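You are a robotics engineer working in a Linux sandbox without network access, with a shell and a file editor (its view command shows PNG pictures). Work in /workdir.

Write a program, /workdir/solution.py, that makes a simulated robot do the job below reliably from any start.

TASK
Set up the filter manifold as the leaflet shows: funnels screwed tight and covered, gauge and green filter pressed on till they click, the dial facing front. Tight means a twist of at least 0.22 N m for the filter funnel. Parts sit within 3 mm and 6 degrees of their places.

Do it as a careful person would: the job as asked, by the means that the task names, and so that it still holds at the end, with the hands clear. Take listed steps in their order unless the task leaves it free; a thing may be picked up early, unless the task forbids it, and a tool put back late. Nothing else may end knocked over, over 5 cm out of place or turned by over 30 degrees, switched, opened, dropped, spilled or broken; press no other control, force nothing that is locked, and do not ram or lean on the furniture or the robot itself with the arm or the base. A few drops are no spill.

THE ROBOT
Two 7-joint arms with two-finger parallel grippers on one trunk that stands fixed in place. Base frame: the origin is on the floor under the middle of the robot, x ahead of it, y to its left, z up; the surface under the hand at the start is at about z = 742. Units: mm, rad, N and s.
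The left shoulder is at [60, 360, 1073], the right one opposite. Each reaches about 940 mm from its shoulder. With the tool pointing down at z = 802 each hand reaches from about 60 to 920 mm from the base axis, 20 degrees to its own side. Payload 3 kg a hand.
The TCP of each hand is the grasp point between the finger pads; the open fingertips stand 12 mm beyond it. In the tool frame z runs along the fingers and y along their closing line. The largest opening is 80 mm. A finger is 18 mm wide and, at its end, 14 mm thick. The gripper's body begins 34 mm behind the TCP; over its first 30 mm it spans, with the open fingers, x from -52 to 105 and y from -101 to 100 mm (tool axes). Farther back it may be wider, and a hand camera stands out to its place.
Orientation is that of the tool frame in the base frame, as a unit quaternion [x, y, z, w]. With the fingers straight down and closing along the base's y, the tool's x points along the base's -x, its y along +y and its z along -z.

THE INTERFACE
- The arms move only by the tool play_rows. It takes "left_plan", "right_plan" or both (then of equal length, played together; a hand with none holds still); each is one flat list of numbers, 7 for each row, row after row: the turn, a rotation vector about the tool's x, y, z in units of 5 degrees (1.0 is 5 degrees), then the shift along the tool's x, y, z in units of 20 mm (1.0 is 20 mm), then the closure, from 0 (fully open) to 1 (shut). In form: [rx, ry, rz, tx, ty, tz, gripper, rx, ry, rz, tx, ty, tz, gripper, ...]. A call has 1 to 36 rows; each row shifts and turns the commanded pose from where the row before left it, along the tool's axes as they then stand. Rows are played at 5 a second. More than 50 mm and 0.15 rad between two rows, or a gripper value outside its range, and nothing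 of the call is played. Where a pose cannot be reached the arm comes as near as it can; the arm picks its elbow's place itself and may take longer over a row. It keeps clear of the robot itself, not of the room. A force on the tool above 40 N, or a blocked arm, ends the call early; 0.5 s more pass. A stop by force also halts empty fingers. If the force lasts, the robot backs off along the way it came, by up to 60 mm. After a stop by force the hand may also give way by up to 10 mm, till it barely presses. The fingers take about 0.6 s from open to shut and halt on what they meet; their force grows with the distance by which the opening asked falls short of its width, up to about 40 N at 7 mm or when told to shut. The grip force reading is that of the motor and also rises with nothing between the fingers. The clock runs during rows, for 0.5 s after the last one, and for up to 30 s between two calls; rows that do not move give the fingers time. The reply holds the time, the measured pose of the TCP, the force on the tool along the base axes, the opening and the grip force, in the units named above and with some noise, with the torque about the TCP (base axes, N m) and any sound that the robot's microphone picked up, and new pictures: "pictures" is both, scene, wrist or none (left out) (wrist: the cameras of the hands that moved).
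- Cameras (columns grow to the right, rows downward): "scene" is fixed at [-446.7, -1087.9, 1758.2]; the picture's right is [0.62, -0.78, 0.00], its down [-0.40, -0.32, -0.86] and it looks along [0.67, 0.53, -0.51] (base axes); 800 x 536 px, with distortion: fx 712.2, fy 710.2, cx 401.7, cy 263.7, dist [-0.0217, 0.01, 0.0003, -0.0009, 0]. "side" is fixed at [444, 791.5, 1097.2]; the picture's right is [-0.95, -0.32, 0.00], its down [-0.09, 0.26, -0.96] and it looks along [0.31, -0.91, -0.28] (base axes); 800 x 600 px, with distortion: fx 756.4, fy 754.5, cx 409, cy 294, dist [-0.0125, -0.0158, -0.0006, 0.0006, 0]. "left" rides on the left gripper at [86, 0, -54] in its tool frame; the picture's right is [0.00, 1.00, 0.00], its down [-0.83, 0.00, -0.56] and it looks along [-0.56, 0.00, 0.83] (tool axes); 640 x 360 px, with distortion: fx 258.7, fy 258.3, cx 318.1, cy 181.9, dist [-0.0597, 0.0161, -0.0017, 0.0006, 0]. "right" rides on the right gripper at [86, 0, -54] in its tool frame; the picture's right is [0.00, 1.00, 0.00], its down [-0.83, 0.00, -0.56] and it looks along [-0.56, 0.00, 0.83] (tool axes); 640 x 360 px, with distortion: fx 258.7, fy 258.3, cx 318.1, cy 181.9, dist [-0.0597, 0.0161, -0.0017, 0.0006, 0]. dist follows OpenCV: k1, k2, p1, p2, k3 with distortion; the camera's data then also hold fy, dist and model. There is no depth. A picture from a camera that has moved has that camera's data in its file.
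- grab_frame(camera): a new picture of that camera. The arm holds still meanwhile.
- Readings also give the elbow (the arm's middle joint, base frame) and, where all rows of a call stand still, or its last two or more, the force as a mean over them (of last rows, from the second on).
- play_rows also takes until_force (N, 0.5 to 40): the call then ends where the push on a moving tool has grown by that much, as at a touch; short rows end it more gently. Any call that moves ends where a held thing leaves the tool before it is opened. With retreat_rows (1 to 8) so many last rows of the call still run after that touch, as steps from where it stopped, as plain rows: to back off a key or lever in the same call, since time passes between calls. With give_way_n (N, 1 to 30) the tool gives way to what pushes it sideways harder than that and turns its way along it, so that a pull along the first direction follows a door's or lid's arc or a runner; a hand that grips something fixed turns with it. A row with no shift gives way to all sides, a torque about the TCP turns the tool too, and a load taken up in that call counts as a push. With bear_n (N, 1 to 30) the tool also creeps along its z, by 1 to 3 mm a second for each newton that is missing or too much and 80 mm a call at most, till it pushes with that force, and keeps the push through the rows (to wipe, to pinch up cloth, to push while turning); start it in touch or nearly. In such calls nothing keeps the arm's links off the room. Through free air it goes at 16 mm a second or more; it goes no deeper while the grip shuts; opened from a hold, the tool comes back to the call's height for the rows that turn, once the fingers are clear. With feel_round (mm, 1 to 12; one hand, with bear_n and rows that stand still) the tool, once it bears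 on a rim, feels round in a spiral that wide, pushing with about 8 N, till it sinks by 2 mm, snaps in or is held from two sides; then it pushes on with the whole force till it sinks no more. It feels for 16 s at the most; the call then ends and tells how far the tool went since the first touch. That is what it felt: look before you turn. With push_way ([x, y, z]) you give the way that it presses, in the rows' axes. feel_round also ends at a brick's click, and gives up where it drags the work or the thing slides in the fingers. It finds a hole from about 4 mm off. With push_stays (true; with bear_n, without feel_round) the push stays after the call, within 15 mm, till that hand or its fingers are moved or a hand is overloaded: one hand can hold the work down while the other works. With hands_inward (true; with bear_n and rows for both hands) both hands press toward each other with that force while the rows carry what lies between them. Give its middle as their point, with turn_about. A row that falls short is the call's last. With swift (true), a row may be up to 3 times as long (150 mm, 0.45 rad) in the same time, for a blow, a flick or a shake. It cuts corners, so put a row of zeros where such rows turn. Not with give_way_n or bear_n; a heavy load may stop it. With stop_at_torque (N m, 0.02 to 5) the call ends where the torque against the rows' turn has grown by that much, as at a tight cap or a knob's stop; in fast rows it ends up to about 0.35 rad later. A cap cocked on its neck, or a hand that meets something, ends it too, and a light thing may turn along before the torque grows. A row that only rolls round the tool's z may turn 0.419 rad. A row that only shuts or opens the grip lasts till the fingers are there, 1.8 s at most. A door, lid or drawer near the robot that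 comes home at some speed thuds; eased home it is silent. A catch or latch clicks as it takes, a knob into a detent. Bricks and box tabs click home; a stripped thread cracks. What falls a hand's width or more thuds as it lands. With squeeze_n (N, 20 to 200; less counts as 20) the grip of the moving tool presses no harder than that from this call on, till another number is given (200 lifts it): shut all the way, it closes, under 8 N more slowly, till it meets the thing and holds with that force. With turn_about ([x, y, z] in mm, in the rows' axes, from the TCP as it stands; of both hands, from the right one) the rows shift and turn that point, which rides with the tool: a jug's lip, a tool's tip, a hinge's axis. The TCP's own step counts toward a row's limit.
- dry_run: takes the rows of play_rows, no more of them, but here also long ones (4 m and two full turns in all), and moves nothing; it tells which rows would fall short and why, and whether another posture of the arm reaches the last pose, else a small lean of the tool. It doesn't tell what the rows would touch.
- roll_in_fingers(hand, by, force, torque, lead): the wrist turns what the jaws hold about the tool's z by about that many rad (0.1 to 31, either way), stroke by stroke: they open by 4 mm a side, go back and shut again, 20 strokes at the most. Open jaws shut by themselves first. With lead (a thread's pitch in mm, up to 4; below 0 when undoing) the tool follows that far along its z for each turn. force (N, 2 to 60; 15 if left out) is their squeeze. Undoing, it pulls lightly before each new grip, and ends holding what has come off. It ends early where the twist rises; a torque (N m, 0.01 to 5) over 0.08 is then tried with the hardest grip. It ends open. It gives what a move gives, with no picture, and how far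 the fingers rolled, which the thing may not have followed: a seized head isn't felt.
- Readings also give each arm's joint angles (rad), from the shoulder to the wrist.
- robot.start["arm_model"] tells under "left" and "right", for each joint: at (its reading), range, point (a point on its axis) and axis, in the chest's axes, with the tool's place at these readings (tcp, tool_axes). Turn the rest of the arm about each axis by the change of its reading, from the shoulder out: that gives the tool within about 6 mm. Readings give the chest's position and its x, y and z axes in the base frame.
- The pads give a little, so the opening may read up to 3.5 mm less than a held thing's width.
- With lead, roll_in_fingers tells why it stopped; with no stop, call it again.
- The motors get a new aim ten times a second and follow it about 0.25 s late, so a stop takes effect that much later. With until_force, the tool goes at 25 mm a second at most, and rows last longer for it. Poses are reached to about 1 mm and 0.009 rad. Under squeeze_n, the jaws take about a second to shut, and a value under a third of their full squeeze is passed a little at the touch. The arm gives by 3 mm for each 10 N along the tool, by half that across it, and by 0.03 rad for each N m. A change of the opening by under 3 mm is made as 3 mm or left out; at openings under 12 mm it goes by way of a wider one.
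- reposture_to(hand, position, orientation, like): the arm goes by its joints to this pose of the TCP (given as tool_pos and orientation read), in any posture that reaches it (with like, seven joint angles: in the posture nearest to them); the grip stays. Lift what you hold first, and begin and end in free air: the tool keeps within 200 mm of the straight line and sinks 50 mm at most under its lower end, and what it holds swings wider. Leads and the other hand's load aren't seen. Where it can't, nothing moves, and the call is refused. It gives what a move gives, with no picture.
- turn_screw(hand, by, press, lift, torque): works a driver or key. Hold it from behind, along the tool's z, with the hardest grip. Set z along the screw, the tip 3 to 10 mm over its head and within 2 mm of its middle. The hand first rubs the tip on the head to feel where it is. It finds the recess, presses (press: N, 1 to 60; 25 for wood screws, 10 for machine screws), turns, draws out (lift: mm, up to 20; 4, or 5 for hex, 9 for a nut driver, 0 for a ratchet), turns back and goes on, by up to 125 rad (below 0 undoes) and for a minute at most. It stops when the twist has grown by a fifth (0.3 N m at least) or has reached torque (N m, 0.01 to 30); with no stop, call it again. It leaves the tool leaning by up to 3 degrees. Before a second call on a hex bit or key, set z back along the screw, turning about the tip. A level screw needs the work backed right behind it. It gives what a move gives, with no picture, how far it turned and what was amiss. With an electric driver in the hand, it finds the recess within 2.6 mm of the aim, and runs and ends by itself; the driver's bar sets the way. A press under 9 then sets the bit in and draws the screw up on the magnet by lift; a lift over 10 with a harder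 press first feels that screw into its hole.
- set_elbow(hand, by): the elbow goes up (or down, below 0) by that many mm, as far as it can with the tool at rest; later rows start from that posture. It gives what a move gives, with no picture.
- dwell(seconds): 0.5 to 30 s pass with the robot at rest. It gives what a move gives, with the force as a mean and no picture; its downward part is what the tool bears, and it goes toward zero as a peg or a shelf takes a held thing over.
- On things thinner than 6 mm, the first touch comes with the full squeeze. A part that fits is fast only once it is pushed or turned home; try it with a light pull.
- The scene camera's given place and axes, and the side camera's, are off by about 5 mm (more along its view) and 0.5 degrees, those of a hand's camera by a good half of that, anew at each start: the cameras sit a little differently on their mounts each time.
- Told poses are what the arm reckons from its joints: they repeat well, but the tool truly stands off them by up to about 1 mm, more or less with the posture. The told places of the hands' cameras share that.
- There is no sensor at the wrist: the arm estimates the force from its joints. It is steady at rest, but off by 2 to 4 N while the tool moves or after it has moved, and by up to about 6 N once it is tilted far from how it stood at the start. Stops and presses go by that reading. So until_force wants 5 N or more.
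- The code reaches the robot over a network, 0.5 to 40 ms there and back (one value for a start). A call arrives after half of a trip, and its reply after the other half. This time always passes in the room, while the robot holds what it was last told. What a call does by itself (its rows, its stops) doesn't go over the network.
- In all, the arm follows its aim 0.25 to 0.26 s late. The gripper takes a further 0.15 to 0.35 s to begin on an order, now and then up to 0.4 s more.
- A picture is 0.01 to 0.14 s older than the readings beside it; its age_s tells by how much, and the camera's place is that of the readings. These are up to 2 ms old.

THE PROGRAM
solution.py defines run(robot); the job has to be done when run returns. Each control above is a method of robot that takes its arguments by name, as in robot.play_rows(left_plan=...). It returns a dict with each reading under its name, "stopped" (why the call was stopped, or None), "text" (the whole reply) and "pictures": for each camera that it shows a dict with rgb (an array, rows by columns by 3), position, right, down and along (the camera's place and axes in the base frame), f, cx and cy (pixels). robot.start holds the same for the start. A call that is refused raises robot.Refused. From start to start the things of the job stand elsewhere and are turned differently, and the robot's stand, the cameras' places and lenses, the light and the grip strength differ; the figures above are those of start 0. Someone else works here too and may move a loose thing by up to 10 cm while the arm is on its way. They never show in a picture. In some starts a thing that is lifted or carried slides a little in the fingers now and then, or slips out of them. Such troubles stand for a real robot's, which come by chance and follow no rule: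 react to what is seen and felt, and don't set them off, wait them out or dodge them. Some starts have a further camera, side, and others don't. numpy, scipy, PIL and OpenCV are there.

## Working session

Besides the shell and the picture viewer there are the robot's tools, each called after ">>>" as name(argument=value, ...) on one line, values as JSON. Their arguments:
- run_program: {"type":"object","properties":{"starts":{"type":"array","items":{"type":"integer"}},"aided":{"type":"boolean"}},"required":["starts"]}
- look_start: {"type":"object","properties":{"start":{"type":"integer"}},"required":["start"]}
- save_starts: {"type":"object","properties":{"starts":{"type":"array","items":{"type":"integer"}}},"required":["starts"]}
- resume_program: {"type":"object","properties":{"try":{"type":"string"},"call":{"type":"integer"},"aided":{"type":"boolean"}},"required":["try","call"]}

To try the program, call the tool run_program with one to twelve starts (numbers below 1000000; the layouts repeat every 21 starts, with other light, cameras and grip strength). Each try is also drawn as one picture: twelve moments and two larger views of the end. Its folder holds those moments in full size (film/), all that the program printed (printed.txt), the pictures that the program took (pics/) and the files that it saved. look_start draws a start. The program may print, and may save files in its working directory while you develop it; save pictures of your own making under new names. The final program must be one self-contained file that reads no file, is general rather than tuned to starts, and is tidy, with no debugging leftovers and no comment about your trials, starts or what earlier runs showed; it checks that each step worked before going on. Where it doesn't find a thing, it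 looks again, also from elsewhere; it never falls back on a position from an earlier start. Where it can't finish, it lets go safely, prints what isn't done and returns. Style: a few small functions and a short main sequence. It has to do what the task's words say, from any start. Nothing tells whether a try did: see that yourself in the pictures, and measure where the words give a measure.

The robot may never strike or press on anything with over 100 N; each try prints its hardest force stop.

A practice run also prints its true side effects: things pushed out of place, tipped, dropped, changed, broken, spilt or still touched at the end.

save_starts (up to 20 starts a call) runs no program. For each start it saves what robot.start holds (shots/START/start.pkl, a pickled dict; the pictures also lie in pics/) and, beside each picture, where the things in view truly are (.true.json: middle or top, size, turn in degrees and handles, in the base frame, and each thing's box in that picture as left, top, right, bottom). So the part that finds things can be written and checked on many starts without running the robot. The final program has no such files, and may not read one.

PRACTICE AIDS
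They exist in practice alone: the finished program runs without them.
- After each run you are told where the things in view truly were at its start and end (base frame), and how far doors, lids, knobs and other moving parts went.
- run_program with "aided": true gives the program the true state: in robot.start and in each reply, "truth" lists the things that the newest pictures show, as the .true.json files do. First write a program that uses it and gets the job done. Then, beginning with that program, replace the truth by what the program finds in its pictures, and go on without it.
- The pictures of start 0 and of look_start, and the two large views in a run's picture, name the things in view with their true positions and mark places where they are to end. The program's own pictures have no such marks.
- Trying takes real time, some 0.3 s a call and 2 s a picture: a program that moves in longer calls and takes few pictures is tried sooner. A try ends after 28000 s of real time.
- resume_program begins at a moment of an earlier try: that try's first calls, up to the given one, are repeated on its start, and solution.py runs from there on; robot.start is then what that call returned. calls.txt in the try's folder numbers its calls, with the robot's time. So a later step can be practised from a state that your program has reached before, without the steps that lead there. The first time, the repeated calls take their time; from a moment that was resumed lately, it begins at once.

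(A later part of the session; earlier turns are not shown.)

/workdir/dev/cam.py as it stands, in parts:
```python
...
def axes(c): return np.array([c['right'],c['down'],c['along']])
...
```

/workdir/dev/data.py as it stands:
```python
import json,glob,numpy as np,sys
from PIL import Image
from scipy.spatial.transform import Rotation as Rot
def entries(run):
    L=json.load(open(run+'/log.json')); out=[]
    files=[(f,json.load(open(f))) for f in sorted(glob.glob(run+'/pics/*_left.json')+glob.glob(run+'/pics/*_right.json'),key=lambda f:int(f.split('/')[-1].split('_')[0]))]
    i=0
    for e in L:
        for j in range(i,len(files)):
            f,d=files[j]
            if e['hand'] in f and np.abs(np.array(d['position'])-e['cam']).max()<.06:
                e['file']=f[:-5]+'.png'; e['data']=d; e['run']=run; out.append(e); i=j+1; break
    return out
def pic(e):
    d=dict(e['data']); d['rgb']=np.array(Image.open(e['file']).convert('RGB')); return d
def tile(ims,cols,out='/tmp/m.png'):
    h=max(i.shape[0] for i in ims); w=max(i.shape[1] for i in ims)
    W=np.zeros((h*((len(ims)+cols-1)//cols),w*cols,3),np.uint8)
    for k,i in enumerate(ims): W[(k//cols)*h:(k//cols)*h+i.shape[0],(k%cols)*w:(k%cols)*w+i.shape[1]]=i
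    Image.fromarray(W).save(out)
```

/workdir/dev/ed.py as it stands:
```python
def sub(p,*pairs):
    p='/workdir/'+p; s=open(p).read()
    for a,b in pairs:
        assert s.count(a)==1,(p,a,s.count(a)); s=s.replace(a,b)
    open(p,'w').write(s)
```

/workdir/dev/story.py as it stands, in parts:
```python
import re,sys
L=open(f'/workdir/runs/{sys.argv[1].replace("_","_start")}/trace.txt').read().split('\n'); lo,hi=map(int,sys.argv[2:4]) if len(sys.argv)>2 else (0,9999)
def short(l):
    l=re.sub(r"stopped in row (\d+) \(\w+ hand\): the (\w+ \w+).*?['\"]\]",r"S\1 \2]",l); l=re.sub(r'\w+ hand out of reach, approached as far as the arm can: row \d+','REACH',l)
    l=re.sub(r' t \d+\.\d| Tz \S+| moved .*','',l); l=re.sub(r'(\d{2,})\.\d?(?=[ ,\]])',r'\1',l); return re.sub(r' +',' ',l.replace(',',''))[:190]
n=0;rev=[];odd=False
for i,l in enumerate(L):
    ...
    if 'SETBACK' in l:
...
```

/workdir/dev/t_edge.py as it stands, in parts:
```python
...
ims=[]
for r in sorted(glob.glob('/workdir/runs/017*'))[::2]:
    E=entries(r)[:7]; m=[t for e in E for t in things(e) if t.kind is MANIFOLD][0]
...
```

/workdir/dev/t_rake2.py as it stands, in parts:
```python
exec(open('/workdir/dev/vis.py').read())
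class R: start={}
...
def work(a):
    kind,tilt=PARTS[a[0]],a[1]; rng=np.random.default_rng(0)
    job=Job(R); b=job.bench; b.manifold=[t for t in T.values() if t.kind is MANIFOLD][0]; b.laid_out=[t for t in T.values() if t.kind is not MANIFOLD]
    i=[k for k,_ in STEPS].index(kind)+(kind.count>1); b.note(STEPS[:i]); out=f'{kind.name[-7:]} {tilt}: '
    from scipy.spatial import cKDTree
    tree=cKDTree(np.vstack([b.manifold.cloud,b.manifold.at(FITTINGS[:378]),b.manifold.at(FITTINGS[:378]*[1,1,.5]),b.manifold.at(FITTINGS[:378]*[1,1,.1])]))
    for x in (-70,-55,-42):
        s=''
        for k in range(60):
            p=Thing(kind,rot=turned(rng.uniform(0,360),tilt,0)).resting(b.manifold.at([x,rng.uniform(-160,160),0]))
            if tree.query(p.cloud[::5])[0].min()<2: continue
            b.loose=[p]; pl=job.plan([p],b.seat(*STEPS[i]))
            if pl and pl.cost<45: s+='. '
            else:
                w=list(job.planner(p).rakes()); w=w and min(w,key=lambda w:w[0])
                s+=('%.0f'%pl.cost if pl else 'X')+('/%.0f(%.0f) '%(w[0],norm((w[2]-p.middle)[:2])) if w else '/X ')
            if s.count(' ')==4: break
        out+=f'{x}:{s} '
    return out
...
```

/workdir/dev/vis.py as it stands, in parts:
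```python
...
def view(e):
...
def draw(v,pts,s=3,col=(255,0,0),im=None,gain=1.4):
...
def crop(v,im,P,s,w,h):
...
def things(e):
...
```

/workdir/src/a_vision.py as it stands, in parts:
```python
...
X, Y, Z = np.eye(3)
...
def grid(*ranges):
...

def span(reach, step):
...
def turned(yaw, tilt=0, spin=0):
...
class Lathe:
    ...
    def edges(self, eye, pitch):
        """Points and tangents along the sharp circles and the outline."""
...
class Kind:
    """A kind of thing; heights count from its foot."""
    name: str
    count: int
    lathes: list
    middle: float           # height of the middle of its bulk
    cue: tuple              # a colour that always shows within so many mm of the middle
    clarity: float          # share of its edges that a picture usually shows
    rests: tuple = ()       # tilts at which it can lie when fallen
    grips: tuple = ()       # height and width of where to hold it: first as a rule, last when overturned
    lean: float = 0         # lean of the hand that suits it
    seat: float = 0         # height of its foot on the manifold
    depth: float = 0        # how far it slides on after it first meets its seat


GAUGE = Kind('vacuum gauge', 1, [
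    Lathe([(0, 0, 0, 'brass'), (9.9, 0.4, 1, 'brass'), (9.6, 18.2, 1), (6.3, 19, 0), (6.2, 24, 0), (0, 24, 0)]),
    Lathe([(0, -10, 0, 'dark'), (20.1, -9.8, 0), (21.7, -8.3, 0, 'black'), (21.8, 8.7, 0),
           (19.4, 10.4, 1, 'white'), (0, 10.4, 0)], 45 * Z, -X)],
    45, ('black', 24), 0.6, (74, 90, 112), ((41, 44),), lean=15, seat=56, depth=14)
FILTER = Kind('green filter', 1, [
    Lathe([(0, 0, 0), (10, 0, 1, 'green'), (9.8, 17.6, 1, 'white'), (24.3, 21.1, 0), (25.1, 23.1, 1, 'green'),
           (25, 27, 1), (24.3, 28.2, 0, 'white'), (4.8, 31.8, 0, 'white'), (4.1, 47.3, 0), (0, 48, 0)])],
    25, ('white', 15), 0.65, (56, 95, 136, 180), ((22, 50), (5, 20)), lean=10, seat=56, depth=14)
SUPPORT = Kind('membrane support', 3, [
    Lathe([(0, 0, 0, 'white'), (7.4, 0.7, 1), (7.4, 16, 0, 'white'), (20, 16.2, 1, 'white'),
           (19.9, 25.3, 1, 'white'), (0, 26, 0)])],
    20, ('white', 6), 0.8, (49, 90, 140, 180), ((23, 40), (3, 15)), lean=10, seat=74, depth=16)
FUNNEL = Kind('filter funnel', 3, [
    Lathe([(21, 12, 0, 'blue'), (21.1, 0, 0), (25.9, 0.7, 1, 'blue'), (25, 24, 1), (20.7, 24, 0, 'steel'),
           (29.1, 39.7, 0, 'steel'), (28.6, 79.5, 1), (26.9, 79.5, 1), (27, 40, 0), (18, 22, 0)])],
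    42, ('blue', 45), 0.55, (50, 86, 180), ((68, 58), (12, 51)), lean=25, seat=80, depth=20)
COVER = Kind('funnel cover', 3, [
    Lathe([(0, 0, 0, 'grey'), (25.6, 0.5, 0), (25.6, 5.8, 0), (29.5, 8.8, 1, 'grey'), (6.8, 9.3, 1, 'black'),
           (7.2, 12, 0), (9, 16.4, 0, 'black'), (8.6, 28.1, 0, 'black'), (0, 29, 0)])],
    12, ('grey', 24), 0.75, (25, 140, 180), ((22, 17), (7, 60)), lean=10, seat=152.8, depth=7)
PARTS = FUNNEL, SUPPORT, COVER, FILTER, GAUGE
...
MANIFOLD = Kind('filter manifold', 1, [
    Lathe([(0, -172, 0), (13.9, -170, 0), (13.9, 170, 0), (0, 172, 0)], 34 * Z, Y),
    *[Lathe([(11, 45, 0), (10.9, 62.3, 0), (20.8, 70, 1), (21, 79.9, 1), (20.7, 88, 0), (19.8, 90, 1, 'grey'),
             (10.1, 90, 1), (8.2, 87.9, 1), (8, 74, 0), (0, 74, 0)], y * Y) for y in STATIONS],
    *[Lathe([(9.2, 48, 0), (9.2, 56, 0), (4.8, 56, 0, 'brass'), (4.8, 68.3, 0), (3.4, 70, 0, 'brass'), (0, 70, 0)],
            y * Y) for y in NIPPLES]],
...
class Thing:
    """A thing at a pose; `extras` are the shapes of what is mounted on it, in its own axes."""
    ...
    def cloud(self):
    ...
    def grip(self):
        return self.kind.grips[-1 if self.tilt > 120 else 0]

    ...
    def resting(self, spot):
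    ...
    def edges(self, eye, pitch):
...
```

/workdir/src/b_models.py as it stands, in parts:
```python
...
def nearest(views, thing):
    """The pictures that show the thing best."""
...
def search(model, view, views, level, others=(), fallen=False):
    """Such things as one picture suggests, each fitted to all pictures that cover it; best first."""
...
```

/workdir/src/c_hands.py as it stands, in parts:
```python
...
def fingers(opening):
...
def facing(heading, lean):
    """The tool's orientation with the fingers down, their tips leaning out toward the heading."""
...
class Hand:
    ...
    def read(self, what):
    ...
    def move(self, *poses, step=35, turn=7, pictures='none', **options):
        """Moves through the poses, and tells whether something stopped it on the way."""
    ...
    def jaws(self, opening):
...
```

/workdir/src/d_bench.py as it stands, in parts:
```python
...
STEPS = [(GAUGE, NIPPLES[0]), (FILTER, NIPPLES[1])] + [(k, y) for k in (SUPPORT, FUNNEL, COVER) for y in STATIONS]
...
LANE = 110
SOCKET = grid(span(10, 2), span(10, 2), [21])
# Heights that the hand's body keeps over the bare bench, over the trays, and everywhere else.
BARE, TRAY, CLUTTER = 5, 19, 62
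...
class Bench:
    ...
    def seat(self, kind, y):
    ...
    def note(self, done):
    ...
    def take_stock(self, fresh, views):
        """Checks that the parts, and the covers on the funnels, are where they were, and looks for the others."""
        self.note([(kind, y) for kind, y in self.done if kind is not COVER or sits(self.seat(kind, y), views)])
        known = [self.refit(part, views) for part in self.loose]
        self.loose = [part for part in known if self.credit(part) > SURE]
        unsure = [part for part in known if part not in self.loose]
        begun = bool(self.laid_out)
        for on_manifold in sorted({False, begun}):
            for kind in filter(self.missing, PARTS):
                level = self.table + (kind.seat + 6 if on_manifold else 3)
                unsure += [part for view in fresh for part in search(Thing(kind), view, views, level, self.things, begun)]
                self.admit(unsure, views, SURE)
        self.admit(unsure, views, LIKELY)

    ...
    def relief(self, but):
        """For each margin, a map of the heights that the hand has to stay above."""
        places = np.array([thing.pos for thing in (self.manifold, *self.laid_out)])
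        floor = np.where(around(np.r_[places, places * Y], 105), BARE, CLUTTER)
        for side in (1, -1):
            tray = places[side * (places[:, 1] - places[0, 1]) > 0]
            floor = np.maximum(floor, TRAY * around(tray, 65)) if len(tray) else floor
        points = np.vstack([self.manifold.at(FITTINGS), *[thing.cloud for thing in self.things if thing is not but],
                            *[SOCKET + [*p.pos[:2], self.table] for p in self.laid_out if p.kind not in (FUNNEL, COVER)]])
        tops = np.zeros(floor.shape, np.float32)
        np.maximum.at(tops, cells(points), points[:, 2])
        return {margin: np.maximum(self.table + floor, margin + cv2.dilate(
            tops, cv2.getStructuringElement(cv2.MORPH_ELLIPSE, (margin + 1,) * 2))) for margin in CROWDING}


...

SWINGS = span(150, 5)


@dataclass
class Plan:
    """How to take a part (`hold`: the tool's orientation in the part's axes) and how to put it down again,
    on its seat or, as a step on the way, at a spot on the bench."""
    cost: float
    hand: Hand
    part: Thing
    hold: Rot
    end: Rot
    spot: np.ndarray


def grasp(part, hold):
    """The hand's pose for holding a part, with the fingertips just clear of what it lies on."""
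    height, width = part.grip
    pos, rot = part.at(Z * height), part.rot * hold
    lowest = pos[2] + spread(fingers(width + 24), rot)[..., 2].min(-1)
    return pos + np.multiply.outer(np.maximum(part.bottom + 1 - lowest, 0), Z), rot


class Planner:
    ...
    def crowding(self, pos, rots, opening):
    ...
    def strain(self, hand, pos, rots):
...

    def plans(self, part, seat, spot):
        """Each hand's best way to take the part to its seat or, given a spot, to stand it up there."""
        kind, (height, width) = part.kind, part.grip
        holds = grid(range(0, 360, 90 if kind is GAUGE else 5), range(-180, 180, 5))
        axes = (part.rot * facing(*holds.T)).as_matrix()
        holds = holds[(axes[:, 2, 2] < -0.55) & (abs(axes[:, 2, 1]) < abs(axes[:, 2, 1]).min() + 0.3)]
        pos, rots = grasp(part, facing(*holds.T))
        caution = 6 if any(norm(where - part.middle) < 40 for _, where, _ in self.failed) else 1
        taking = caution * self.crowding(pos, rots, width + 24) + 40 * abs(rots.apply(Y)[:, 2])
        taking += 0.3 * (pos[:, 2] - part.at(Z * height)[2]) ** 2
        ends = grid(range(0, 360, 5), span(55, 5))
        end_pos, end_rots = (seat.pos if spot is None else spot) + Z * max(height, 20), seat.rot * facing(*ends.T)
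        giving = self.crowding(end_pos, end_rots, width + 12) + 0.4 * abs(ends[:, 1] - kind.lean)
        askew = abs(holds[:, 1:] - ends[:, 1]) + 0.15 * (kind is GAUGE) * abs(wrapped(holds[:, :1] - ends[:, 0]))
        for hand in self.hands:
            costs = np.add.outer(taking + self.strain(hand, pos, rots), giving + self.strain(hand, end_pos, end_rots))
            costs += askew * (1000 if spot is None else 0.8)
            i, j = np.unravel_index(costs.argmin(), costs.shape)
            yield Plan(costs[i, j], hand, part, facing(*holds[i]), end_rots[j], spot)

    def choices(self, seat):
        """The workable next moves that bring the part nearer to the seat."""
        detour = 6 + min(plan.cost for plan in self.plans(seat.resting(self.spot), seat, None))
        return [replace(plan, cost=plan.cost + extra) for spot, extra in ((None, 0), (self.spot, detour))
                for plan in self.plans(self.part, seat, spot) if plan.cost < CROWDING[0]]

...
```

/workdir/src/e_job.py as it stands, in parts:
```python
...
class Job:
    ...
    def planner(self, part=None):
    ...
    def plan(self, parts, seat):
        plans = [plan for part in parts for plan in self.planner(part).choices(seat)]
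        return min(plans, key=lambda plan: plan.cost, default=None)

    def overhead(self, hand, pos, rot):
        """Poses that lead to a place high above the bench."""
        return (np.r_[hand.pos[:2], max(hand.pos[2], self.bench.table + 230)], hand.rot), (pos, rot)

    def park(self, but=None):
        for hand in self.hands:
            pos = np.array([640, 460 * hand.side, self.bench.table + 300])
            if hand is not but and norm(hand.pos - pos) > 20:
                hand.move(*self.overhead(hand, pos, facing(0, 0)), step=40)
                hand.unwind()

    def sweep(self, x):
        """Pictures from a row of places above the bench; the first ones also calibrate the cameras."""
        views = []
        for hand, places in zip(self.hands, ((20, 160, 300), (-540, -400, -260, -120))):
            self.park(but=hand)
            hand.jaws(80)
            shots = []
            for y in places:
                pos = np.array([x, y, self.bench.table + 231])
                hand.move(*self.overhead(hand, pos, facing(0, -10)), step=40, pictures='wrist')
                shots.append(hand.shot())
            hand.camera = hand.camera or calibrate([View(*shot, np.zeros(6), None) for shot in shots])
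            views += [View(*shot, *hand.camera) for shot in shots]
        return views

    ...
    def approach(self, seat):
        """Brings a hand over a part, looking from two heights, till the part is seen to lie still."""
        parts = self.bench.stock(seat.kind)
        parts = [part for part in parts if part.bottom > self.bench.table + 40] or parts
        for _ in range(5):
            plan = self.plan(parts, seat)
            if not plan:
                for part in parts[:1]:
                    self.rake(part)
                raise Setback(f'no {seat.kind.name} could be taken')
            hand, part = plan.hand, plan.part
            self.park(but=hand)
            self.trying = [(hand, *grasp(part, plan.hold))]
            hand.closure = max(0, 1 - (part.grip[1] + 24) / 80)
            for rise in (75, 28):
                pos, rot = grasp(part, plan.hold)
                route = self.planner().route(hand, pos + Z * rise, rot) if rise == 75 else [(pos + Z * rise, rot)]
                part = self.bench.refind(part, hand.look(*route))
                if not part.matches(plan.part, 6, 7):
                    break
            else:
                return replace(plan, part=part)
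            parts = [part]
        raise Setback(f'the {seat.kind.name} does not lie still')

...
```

```bash
cd /workdir; for s in 139 137 134 135 136 131; do echo == $s; python3 dev/story.py 022_$s | cut -c1-150 | grep -v 'slipped out' | head -24; done
```

```text
== 139
18 install.hover l [816 58 900] 1/15/0 F [-0.1 -2.1 2.5] o 51 j0.3 ['heard: thud']
29 ## survey gauge s 1.14 at [730 14 767] tilt 74 yaw -136 ERR [-0.7 -1.6 0.6] tilt 74 yaw 223.0
29 ## plan vacuum gauge right 28 134/-54/1 > -69/20/0 [634 -66 747]
35 set_down r [684 -18 818] 38/-20/0 F [-1.5 -1.8 -0.6] o 28 j0.4 
47 ## survey gauge s 1.03 at [752 69 765] tilt 74 yaw 125 ERR [ 0.3 -0.5 -1.6] tilt 74 yaw 125.0
51 approach.rake l [677 61 772] -9/20/0 F [1.6 -1.8 1.8] o 0.0 j0.4 
  !! no vacuum gauge could be taken
83 ## survey support s 1.14 at [639 315 765] tilt 0 ERR [ 0.1 -0.5 -1.1] tilt 0
83 ## survey support s 1.12 at [838 310 766] tilt 0 ERR [-0.2 -1.3 -0.8] tilt 0
83 ## survey support s 1.12 at [739 313 766 ] tilt 0 ERR [ 0.1 -1. -1. ] tilt 0
83 ## survey filter s 0.90 at [802 207 777] tilt 0 ERR [ 0.2 -0.8 0.1] tilt 0
83 ## survey gauge s 0.81 at [666 125 769 ] tilt 90 yaw 91 ERR [0.1 0.6 2. ] tilt 74 yaw 90.0
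## done 0 cpu 2050
  !! no vacuum gauge could be taken
116 ## survey support s 1.14 at [638 315 767] tilt 0 ERR [-0.1 -0.6 0.1] tilt 0
116 ## survey support s 1.10 at [838 310 766] tilt 0 ERR [-0.4 -1.6 -0.7] tilt 0
116 ## survey support s 1.11 at [739 312 766] tilt 0 ERR [-0. -1.2 -0.9] tilt 0
116 ## survey filter s 0.93 at [801 207 777] tilt 0 ERR [-0.3 -0.8 0.5] tilt 0
116 ## survey gauge s 0.85 at [666 125 769] tilt 90 yaw 92 ERR [0.3 0.4 2.1] tilt 74 yaw 90.0
## done 0 cpu 3404
  !! no vacuum gauge could be taken
149 ## survey support s 1.15 at [639 316 766] tilt 0 ERR [ 0.3 -0. -0.7] tilt 0
149 ## survey support s 1.11 at [839 311 765] tilt 0 ERR [ 0.3 -0.5 -1.6] tilt 0
149 ## survey support s 1.12 at [739 313 765] tilt 0 ERR [ 0.3 -0.4 -1.4] tilt 0
== 137
35 set_down l [715 44 812] -19/10/0 F [-1.1 1.6 -0.7] o 56 j0.4 
46 ## survey filter s 0.98 at [750 67 770] tilt 56 ERR [ 1.4 -1.1 -0.5] tilt 62
46 ## plan green filter left 72 -87/20/11 > -17/35/0 [629 -78 748]
64 install.hover r [668 -173 820] 9/-18/-1 F [-2.2 2.7 -0.8] o 56 j0.3 
76 ## survey filter s 1.03 at [ 714 -150 768] tilt 136 ERR [-0.2 -1.2 -0.9] tilt 136
76 ## plan green filter right 81 -21/-26/1 > 13/35/0 [629 -78 748]
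82 set_down r [617 -88 807] 10/29/0 F [0.1 -0.8 0.2] o 27 j0.8 
94 ## survey filter s 0.99 at [623 -92 770] tilt 56 ERR [-0.6 -1.4 0.4] tilt 56
100 install.hover r [690 -247 840] 30/15/0 F [-1.6 0.7 0.5] o 56 j0.5 
112 ## survey filter s 1.08 at [ 609 -241 769] tilt 136 ERR [-0.6 -1.3 0.4] tilt 136
112 ## plan green filter left 74 -160/-52/12 > -17/35/0 [629 -78 748]
119 set_down l [617 -190 826] -118/-28/10 F [-0.8 -0.7 -0.9] o 26 j0.7 
== 134
18 install.hover l [705 63 900] 2/15/0 F [0.2 1.1 0.5] o 50 j0.3 
40 ## survey gauge s 0.95 at [690 85 763] tilt 74 yaw -100 ERR [-0.4 -0.2 -1.2] tilt 76 yaw 260.0
40 ## plan vacuum gauge left 46 79/-39/0 > -143/35/0 [636 -60 749]
## refind gauge s 0.01 at [702 74 763] tilt 70 yaw -74 ERR [62 67 6.6] tilt 90 yaw 262.0
  !! the vacuum gauge is not where it was
64 ## survey gauge s 0.92 at [639 6.7 761] tilt 90 yaw -8.2 ERR [-0.2 -0.3 4.8] tilt 90 yaw 262.0
64 ## plan vacuum gauge right 64 82/-25/4 > 152/45/0 [636 -61 748]
## refind gauge s 0.00 at [627 -74 783] tilt 1 yaw -26 ERR [ -3.8 -24 26] tilt 90 yaw -17.0
  !! the vacuum gauge is not where it was
96 ## survey gauge s 0.98 at [630 -49 760] tilt 90 yaw 72 ERR [-0.3 0.3 3.3] tilt 90 yaw -17.0
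96 ## plan vacuum gauge right 55 162/-50/5 > 162/40/0 [636 -61 748]
102 set_down r [627 -51 816] 163/-26/1 F [0.2 -1.5 0.2] o 51 j0.1 
125 ## survey gauge s 1.00 at [681 -66 758] tilt 90 yaw 72 ERR [-1.3 0.1 1.3] tilt 90 yaw -17.0
125 ## plan vacuum gauge right 51 162/-45/1 > 152/45/0 [636 -61 748]
134 ## plan vacuum gauge right 19 -28/45/0 > 2/45/0 None
140 install.hover r [731 64 900] 2/45/0 F [-0.7 -3.2 -0.6] o 52 j1.4 
152 ## survey gauge s 0.99 at [716 181 760] tilt 90 yaw 11 ERR [-0.2 0.2 -0.8] tilt 90 yaw -79.0
152 ## plan vacuum gauge left 106 -79/25/2 > 2/45/0 [637 -60 747]
159 set_down l [629 -61 796] 2/45/0 F [2.2 0.2 -0.5] o 51 j1.6 
181 ## survey gauge s 0.93 at [596 -15 757] tilt 90 yaw 82 ERR [-1.3 -0.2 0.9] tilt 90 yaw -8.0
181 ## plan vacuum gauge right 26 -8/-35/0 > 2/55/0 None
187 install.hover r [621 -6.8 826] -7/-23/0 F [-0.9 -0.5 1.8] o 51 j0.4 
199 ## survey gauge s 0.92 at [599 -17 756] tilt 90 yaw -97 ERR [-0.1 0.1 -0.9] tilt 90 yaw -8.0
199 ## plan vacuum gauge right 25 -8/-35/0 > 2/55/0 None
== 135
62 set_down l [642 67 809] -15/10/0 F [-0.2 0.6 0.5] o 46 j0.4 
73 ## survey support s 1.08 at [622 140 760] tilt 49 ERR [-0.4 -0.9 0.3] tilt 50
90 install.hover r [665 -55 792] 24/20/0 F [2.5 0.3 1.0] o 46 j0.2 
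102 ## survey support s 1.08 at [622 140 760] tilt 49 ERR [-0.3 -0.7 0.1] tilt 50
102 ## survey support s 1.02 at [609 -84 755] tilt 49 ERR [ 0.1 -0.3 -1.4] tilt 49
180 install.insert r [812 -198 864] -11/10/0 F [3.2 -1.1 3.8] o 38 j-0.0 ["S5 force on]
  !! the membrane support does not go onto its seat
196 ## survey support s 1.09 at [621 -78 755 ] tilt 0 ERR [ 0.3 -0.8 -1. ] tilt 0
214 install.hover r [684 -143 851] 43/25/0 F [2.2 -1.1 -0.2] o 65 j-0.4 
226 ## survey funnel s 1.11 at [ 652 -120 771] tilt 86 ERR [ 0.3 -0.2 -0.7] tilt 86
280 install.hover r [804 -356 854] 14/25/0 F [2.5 -1.9 -0.1] o 65 j-0.3 
292 ## survey funnel s 1.10 at [ 652 -119 770] tilt 86 ERR [ 0.3 0.1 -1.2] tilt 86
292 ## survey funnel s 1.22 at [ 822 -369 787] tilt 0 ERR [ 0.4 -1.2 0.1] tilt 0
426 install.hover r [699 -223 805] 8/10/0 F [1.8 -0.9 -0.5] o 24 j0.2 
438 ## survey cover s 1.19 at [ 700 -266 756] tilt 0 ERR [ 0.1 -0.7 -1.1] tilt 0
== 136
35 set_down l [724 11 817] -20/10/0 F [0.4 0.9 1.1] o 56 j0.4 
46 ## survey filter s 1.04 at [756 28 768] tilt 56 ERR [ 1.4 -0. 0.2] tilt 56
46 ## plan green filter left 92 -87/26/17 > -20/35/0 [ 620 -123 746]
53 set_down l [729 4.6 878] -74/28/13 F [0.0 0.9 1.4] o 56 j0.2 
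64 ## survey filter s 1.12 at [719 153 770] tilt 136 ERR [1.3 0.6 0.1] tilt 136
64 ## plan green filter left 81 -81/-53/15 > -20/35/0 [ 620 -122 746]
## refind support s 0.01 at [ 622 -123 758] tilt 4 ERR [-54 64 -0.6] tilt 49
  !! the membrane support is not where it was
116 ## survey support s 0.94 at [ 677 -187 759] tilt 49 ERR [0.5 0.6 0.5] tilt 49
135 set_down l [622 -93 812] -20/10/0 F [-1.4 0.4 0.2] o 46 j0.9 
146 ## survey support s 0.93 at [580 -6.9 758] tilt 180 ERR [ 1. 0.1 -0.1] tilt 180
169 ## plan membrane support left 97 25/-55/0 > -20/35/0 [ 620 -122 746]
179 ## plan membrane support right 22 -20/-40/0 > 15/50/0 None
198 install.hover r [669 -175 855] 44/25/0 F [-0.8 0.0 0.1] o 65 j1.2 
210 ## survey funnel s 1.00 at [ 710 -190 774] tilt 86 ERR [ 0.7 0.1 -0.3] tilt 86
306 ## plan filter funnel right 98 34/39/-15 > 10/55/0 [ 619 -121 746]
311 approach.rake r [656 -180 804] 5/35/0 F [-1.1 0.9 0.8] o 0.0 j0.6 
  !! no filter funnel could be taken
322 ## survey funnel s 1.07 at [ 634 -217 773] tilt 86 ERR [ 0.5 0.6 -0.1] tilt 86
328 install.hover r [667 -211 886] 102/-1/0 F [-1.1 0.8 0.8] o 64 j-0.2 
340 ## survey funnel s 1.06 at [ 651 -112 775] tilt 86 ERR [0.6 0.3 0.1] tilt 86
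== 131
18 install.hover l [709 80 819] -1/25/0 F [-0.6 0.3 -0.4] o 51 j0.5 
51 ## survey gauge s 0.73 at [681 119 751 ] tilt 90 yaw 4.8 ERR [-0.2 -0.4 0. ] tilt 90 yaw 94.0
51 ## plan vacuum gauge left 68 -85/-35/-7 > -126/45/0 [639 -92 739 ]
53 ## plan vacuum gauge left 65 -88/-38/-9 > -126/45/0 [639 -92 739 ]
54 ## plan vacuum gauge left 52 -84/-45/3 > -126/45/0 [639 -92 739 ]
60 set_down l [675 71 808] -93/-28/4 F [0.4 0.1 -0.7] o 51 j0.3 ['heard: thud']
93 ## survey gauge s 0.84 at [681 116 755] tilt 74 yaw 72 ERR [-0.6 -1.4 -0.2] tilt 81 yaw 93.0
93 ## plan vacuum gauge left 43 -88/-39/-6 > -131/35/0 [639 -92 739 ]
100 set_down l [655 -18 809] -116/9/-2 F [0.2 1.7 -0.1] o 51 j-0.0 
133 ## survey gauge s 0.71 at [663 -98 745] tilt 90 yaw -111 ERR [ 1. -0.5 -1.3] tilt 90 yaw 159.0
133 ## plan vacuum gauge right 32 159/-45/2 > -1/45/0 None
158 set_down l [640 -90 815] -17/10/0 F [-0.5 1.5 1.4] o 56 j0.4 
169 ## survey filter s 0.94 at [682 -85 757] tilt 56 ERR [ 2.1 -0.6 -0.5] tilt 56
175 install.hover r [686 -120 811] -52/-31/2 F [0.2 -1.0 -1.3] o 56 j0.1 
187 ## survey filter s 0.90 at [ 757 -175 757] tilt 56 ERR [ 2.1 -0.3 -0.7] tilt 57
190 approach.rake r [683 -173 762] -2/35/0 F [0.7 -0.7 -1.3] o 0.0 j0.8 
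  !! no green filter could be taken
201 ## survey filter s 0.90 at [ 648 -173 758] tilt 56 ERR [ 1.1 -0.2 0.3] tilt 57
```

```bash
cd /workdir && grep -E '^(4[89]|5[012]) ' runs/022_start139/trace.txt | cut -c1-170; grep -B7 -m1 'does not go onto' runs/022_start135/trace.txt | cut -c1-120 | head -3;  grep -A9 -E '^14[4-5] ' runs/022_start135/trace.txt | cut -c1-150; cat > /tmp/a.py <<'E'
exec(open('/workdir/dev/vis.py').read())
class R: start={}
E=entries('/workdir/runs/022_start139')
U=lambda a,b:list({tuple(t.t['centre']):t for e in E if a<=e['n']<=b for t in things(e)}.values())
job=Job(R); b=job.bench; T0=U(0,11); T=U(52,62)
b.manifold=[t for t in T0 if t.kind is MANIFOLD][0]; b.laid_out=[t for t in T0 if t.kind is not MANIFOLD]
b.loose=[t for t in T if t.kind not in (MANIFOLD,GAUGE)]
V=[view(e) for e in E if 52<=e['n']<=62]
f=search(Thing(GAUGE),V[1],V,b.table+3,b.things,True)
for g in f[:5]:
    print('%.2f'%g.score,g.middle,g.tilt,g.rot.apply(Z),g.rot.apply(X))
    b.loose.append(g); P=job.planner(g); print([round(p.cost) for s in (None,P.spot) for p in P.plans(g,b.seat(*STEPS[0]),s)]); b.loose.pop()
tile([crop(v,draw(v,f[0].edges(v.eye,2)[0]),f[0].middle,3,600,500) for v in V[:3]],3)
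E
python3 /tmp/a.py
```

```text
48 rake.park r t 189.6 [640.4, -461.0, 1050.6] 0/0/0 F [-3.4, 1.7, 0.6] Tz 0.16 o 80.0 j-0.1 
49 approach.rake l t 195.3 [781.6, 63.1, 829.8] -10/20/0 F [-0.1, -0.2, 1.4] Tz 0.25 o 0.0 j0.3 
50 approach.rake l t 199.8 [782.1, 63.1, 773.1] -10/20/0 F [-0.1, -0.9, 3.0] Tz 0.24 o 0.0 j0.3 
51 approach.rake l t 204.9 [677.3, 61.8, 772.6] -9/20/0 F [1.6, -1.8, 1.8] Tz 0.25 o 0.0 j0.4 
52 sweep.jaws l t 206.4 [677.9, 61.4, 772.4] -9/20/0 F [-0.3, -2.0, 1.1] Tz 0.33 o 79.5 j0.4 
174 install.insert r t 467.1 [804.9, -194.6, 867.4] -11/10/0 F [1.8, -1.0, -0.5] Tz -0.11 o 38.2 j-0.1 ["stopped in row 
175 install.insert r t 468.2 [806.7, -198.3, 874.5] -11/10/0 F [0.7, 0.8, -0.3] Tz -0.05 o 38.2 j-0.1 
176 install.insert r t 470.5 [807.9, -198.6, 867.3] -12/10/0 F [0.0, 0.2, -0.6] Tz -0.19 o 38.2 j-0.1 ["stopped in row 9
144 pick.lift r t 411.3 [613.9, 133.8, 792.0] -138/-39/-1 F [1.6, -0.4, -0.9] Tz -0.18 o 38.2 j0.1 
145 install.hover r t 419.1 [700.7, -192.0, 801.7] -11/11/0 F [2.3, -0.4, -0.2] Tz -0.19 o 38.2 j-0.1 
146 install.hover r t 421.6 [809.8, -194.9, 901.4] -11/10/0 F [0.5, -0.3, 0.7] Tz -0.07 o 38.2 j-0.1 
## check_load support s 0.46 at [ 812.8 -195.6  878. ] tilt 0 ERR [ 5.8 -2.6 -3. ] tilt 8 moved [ 1.4 -0.5 -8.1]
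## refind_manifold manifold s 1.32 at [ 813.3 -114.5  788.5] tilt 0 yaw -1.2 ERR [ 0.3 -0.5  0.5] tilt 0 yaw -1.0 moved [ 0.2 -0.6 -0.1]
147 install.hover r t 423.1 [808.8, -195.1, 883.8] -12/10/0 F [2.6, -1.1, 0.1] Tz -0.01 o 38.2 j-0.1 
## check_load support s 0.49 at [ 811.3 -195.9  859.6] tilt 2 ERR [ 5.3 -2.9 -3.4] tilt 9 moved [-0.  -0.2 -0.7]
## refind_manifold manifold s 1.29 at [ 813.2 -114.3  788.5] tilt 0 yaw -1.2 ERR [ 0.2 -0.3  0.5] tilt 0 yaw -1.0 moved [-0.1  0.2  0. ]
148 install.insert r t 424.5 [809.9, -195.1, 874.4] -11/10/0 F [1.6, -1.3, 0.9] Tz -0.05 o 38.2 j-0.1 
149 install.insert r t 426.9 [809.9, -195.2, 866.9] -11/10/0 F [1.1, -1.2, 1.4] Tz -0.09 o 38.2 j-0.1 ["stopped in row 10 (right hand): the force on t
150 install.insert r t 428.3 [809.9, -195.7, 866.9] -11/10/0 F [0.4, -1.3, 0.7] Tz -0.11 o 38.2 j-0.1 ["stopped in row 4 (right hand): the force on th
0.53 [654.79 124.71 770.38] 108.73622246438448 [-0.95 -0.01 -0.32] [-0.01  1.    0.01]
[2951, 933, 276, 272]
0.39 [655.82 118.87 758.75] 94.76627717831076 [-0.98 -0.18 -0.08] [-0.08 -0.01  1.  ]
[3740, 4654, 270, 267]
0.38 [654.54 125.5  770.15] 74.13804800171974 [-0.96  0.03  0.27] [0.27 0.21 0.94]
[2243, 3218, 269, 266]
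0.27 [654.76 124.8  770.43] 1.441668549407893 [-0.02 -0.01  1.  ] [-0.01  1.    0.01]
[29, 24, 13, 5]
0.27 [654.75 124.72 770.54] 0.8589649985521218 [-0.01 -0.01  1.  ] [-0.    1.    0.01]
[29, 24, 12, 5]
```

View /tmp/m.png

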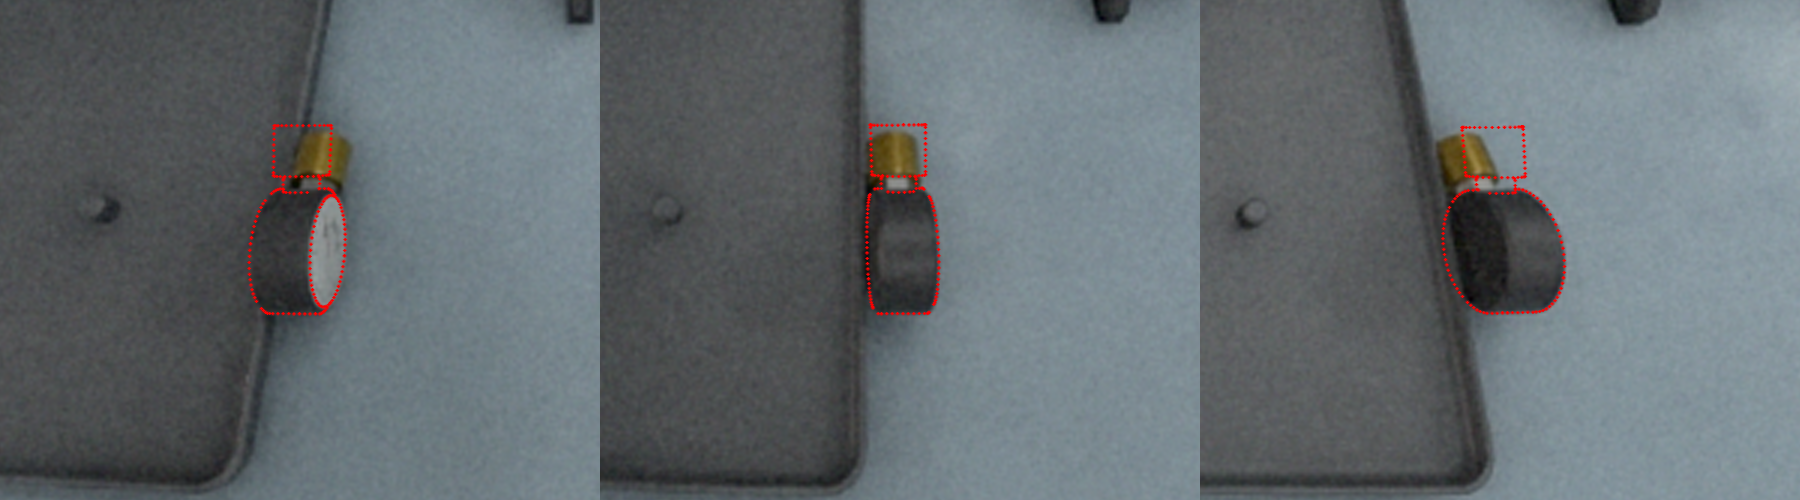

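```bash
cd /workdir && python3 - <<'E'
exec(open('dev/ed.py').read())
sub('src/e_job.py',('''    def overhead(self, hand, pos, rot):
        """Poses that lead to a place high above the bench."""
        return (np.r_[hand.pos[:2], max(hand.pos[2], self.bench.table + 230)], hand.rot), (pos, rot)
''','''    def rise(self, hand):
        if hand.pos[2] < self.bench.table + 225:
            hand.move((np.r_[hand.pos[:2], self.bench.table + 230], hand.rot), step=40)
'''),
('''                hand.move(*self.overhead(hand, pos, facing(0, 0)), step=40)
''','''                self.rise(hand)
                hand.move((pos, facing(0, 0)), step=40)
'''),
('''            hand.jaws(80)
''','''            self.rise(hand)
            hand.jaws(80)
'''),
('''                pos = np.array([x, y, self.bench.table + 231])
                hand.move(*self.overhead(hand, pos, facing(0, -10)), step=40, pictures='wrist')
''','''                hand.move((np.array([x, y, self.bench.table + 231]), facing(0, -10)), step=40, pictures='wrist')
'''))
sub('src/a_vision.py',('((41, 44),), lean','((41, 44), (45, 21)), lean'),
('''        return self.kind.grips[-1 if self.tilt > 120 else 0]''','''        overturned = abs(self.rot.apply(Y)[2]) > 0.7 if self.kind is GAUGE else self.tilt > 120
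        return self.kind.grips[int(overturned)]'''),
('first as a rule, last when overturned','as a rule, and when overturned'))
sub('src/d_bench.py',('''                unsure += [part for view in fresh for part in search(Thing(kind), view, views, level, self.things, begun)]
''','''                for view in nearest(fresh, self.manifold) if on_manifold else fresh:
                    unsure += search(Thing(kind), view, views, level, self.things, begun)
'''))
E
cat > dev/t_tray.py <<'E'
exec(open('/workdir/dev/vis.py').read())
from scipy.spatial import cKDTree
class R: start={}
def work(a):
    kind,tilt=PARTS[a[0]],a[1]; rng=np.random.default_rng(0); out=f'{kind.name[-7:]} {tilt}: '
    for r in sorted(glob.glob('/workdir/runs/017*'))[:N]:
        T=list({tuple(t.t['centre']):t for e in entries(r) if e['n']<12 for t in things(e)}.values())
        job=Job(R); b=job.bench; b.manifold=[t for t in T if t.kind is MANIFOLD][0]; b.laid_out=[t for t in T if t.kind is not MANIFOLD]
        own=sorted([t for t in T if t.kind is kind],key=lambda t:t.pos[0]); j=rng.integers(len(own))
        i=[k for k,_ in STEPS].index(kind)+j; b.note(STEPS[:i]); later={k for k,_ in STEPS[i:]}-{kind}
        rest=own[j+1:]+[t for t in T if t.kind in later]
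        tree=cKDTree(np.vstack([b.manifold.cloud,*[t.cloud for t in rest],*[grid(span(6,3),span(6,3),range(2,16,3))+t.pos for t in b.laid_out if t.kind not in (FUNNEL,COVER)]]))
        while 1:
            spin=0 if kind is not GAUGE else rng.choice([0,180] if tilt==90 else [90,-90])
            p=Thing(kind,rot=turned(rng.uniform(0,360),tilt,spin)).resting(np.r_[own[j].pos[:2]+rng.normal(0,35,2),b.table+4])
            if tree.query(p.cloud[::5])[0].min()>2: break
        b.loose=rest+[p]; pl=job.plan([p],b.seat(*STEPS[i])); out+=('%.0f '%pl.cost if pl else 'X(%.0f) '%p.pos[0])
    return out
N=12
with Pool(2) as p:
    for o in p.imap(work,[(0,86),(1,49),(1,180),(2,25),(2,140),(3,56),(3,136),(4,74),(4,90)]): print(o,flush=True)
E
timeout 570 python3 dev/t_tray.py
```

```text
 funnel 86: 68 59 36 56 53 41 40 9 52 70 15 8 
support 49: 34 16 14 29 61 24 42 X(868) X(884) 40 84 37 
support 180: 107 104 98 108 114 105 111 109 105 108 108 109 
l cover 25: 32 7 8 8 20 14 7 6 10 25 4 17 
l cover 140: 88 76 96 98 97 77 84 70 89 112 77 71 
 filter 56: 73 41 46 41 38 30 16 68 41 29 67 45 
 filter 136: 64 92 88 101 76 85 78 69 113 71 81 82 
m gauge 74: 87 26 30 184 30 X(694) 27 X(718) 89 58 29 34 
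m gauge 90: 46 46 77 29 X(708) 35 77 X(626) 58 115 X(694) 65 
```

```bash
cd /workdir && python3 - <<'E'
s=open('dev/t_tray.py').read()
s=s.replace("    return out\n","""        if not pl:
            P=job.planner(p); holds = grid(range(0, 360, 90 if kind is GAUGE else 5), range(-180, 180, 5)); axes = (p.rot * facing(*holds.T)).as_matrix()
            holds = holds[(axes[:, 2, 2] < -0.55) & (abs(axes[:, 2, 1]) < abs(axes[:, 2, 1]).min() + 0.3)]; pos,rots=grasp(p,facing(*holds.T))
            st=np.minimum(*[P.strain(h,pos,rots) for h in job.hands])
            out+=str([int((P.crowding(pos,rots,p.grip[1]+k)+st).min()) for k in (24,16,10)]+[int(st.min())])+' '
    return out
""").replace("[(0,86),(1,49),(1,180),(2,25),(2,140),(3,56),(3,136),(4,74),(4,90)]","[(1,49),(4,74),(4,90),(1,90)]")
open('dev/t_tray2.py','w').write(s)
exec(open('dev/ed.py').read())
sub('src/d_bench.py',("SOCKET = grid(span(10, 2), span(10, 2), [21])\n","""# Tops of the pegs and sockets on which parts stand in their tray.
HOLDERS = {kind: grid(span(r, 2), span(r, 2), [21]) for kind, r in ((GAUGE, 4), (FILTER, 4), (SUPPORT, 8))}
"""),
("*[SOCKET + [*p.pos[:2], self.table] for p in self.laid_out if p.kind not in (FUNNEL, COVER)]","*[HOLDERS[p.kind] + [*p.pos[:2], self.table] for p in self.laid_out if p.kind in HOLDERS]"))
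E
timeout 570 python3 dev/t_tray2.py
```

```text
support 49: 34 16 14 29 61 21 42 X(868) [241, 241, 9, 1] X(884) [243, 52, 52, 3] 40 84 32 
m gauge 74: 79 25 28 57 29 84 27 70 89 58 29 28 
m gauge 90: 46 46 68 29 98 26 77 35 58 78 X(694) [241, 241, 241, 1] 65 
support 90: 64 24 25 47 136 45 60 X(864) [241, 170, 137, 1] X(886) [243, 50, 50, 3] 71 118 41 
```

```bash
cd /workdir && python3 - <<'E'
exec(open('dev/ed.py').read())
sub('src/d_bench.py',('''    hold: Rot
    end: Rot
''','''    hold: Rot
    opening: float
    end: Rot
'''),
('def plans(self, part, seat, spot):','def plans(self, part, seat, spot, room):'),
('self.crowding(pos, rots, width + 24) + 40','self.crowding(pos, rots, width + room) + 40'),
('facing(*holds[i]), end_rots[j], spot)','facing(*holds[i]), width + room, end_rots[j], spot)'),
('def choices(self, seat):','def choices(self, seat, room):'),
('seat.resting(self.spot), seat, None))','seat.resting(self.spot), seat, None, room))'),
('self.plans(self.part, seat, spot) if','self.plans(self.part, seat, spot, room) if'),
('fingers(width + 24)','fingers(width + ROOMS[0])'),
('SWINGS = span(150, 5)\n','SWINGS = span(150, 5)\nROOMS = 24, 10      # how much wider than a part the jaws open: as a rule, and in a tight place\n'))
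sub('src/e_job.py',('''        plans = [plan for part in parts for plan in self.planner(part).choices(seat)]
        return min(plans, key=lambda plan: plan.cost, default=None)
''','''        for room in ROOMS:
            plans = [plan for part in parts for plan in self.planner(part).choices(seat, room)]
            if plans:
                return min(plans, key=lambda plan: plan.cost)
'''),
('max(0, 1 - (part.grip[1] + 24) / 80)','max(0, 1 - plan.opening / 80)'))
E
cat > dev/verdict.py <<'E'
import re,sys,glob,json,numpy as np
for r in sum([sorted(glob.glob(f'/workdir/runs/{a}*')) for a in sys.argv[1:]],[]):
    print(r[-12:],[f.split('/')[-1] for f in glob.glob(r+'/*')]); break
E
python3 dev/verdict.py 022; dev/build.sh
```

```text
022_start130 ['film', 'calls.txt', 'solution.py', 'trace.txt', 'printed.txt', 'pics', 'log.json', 'film.png']
1273 solution.py
```

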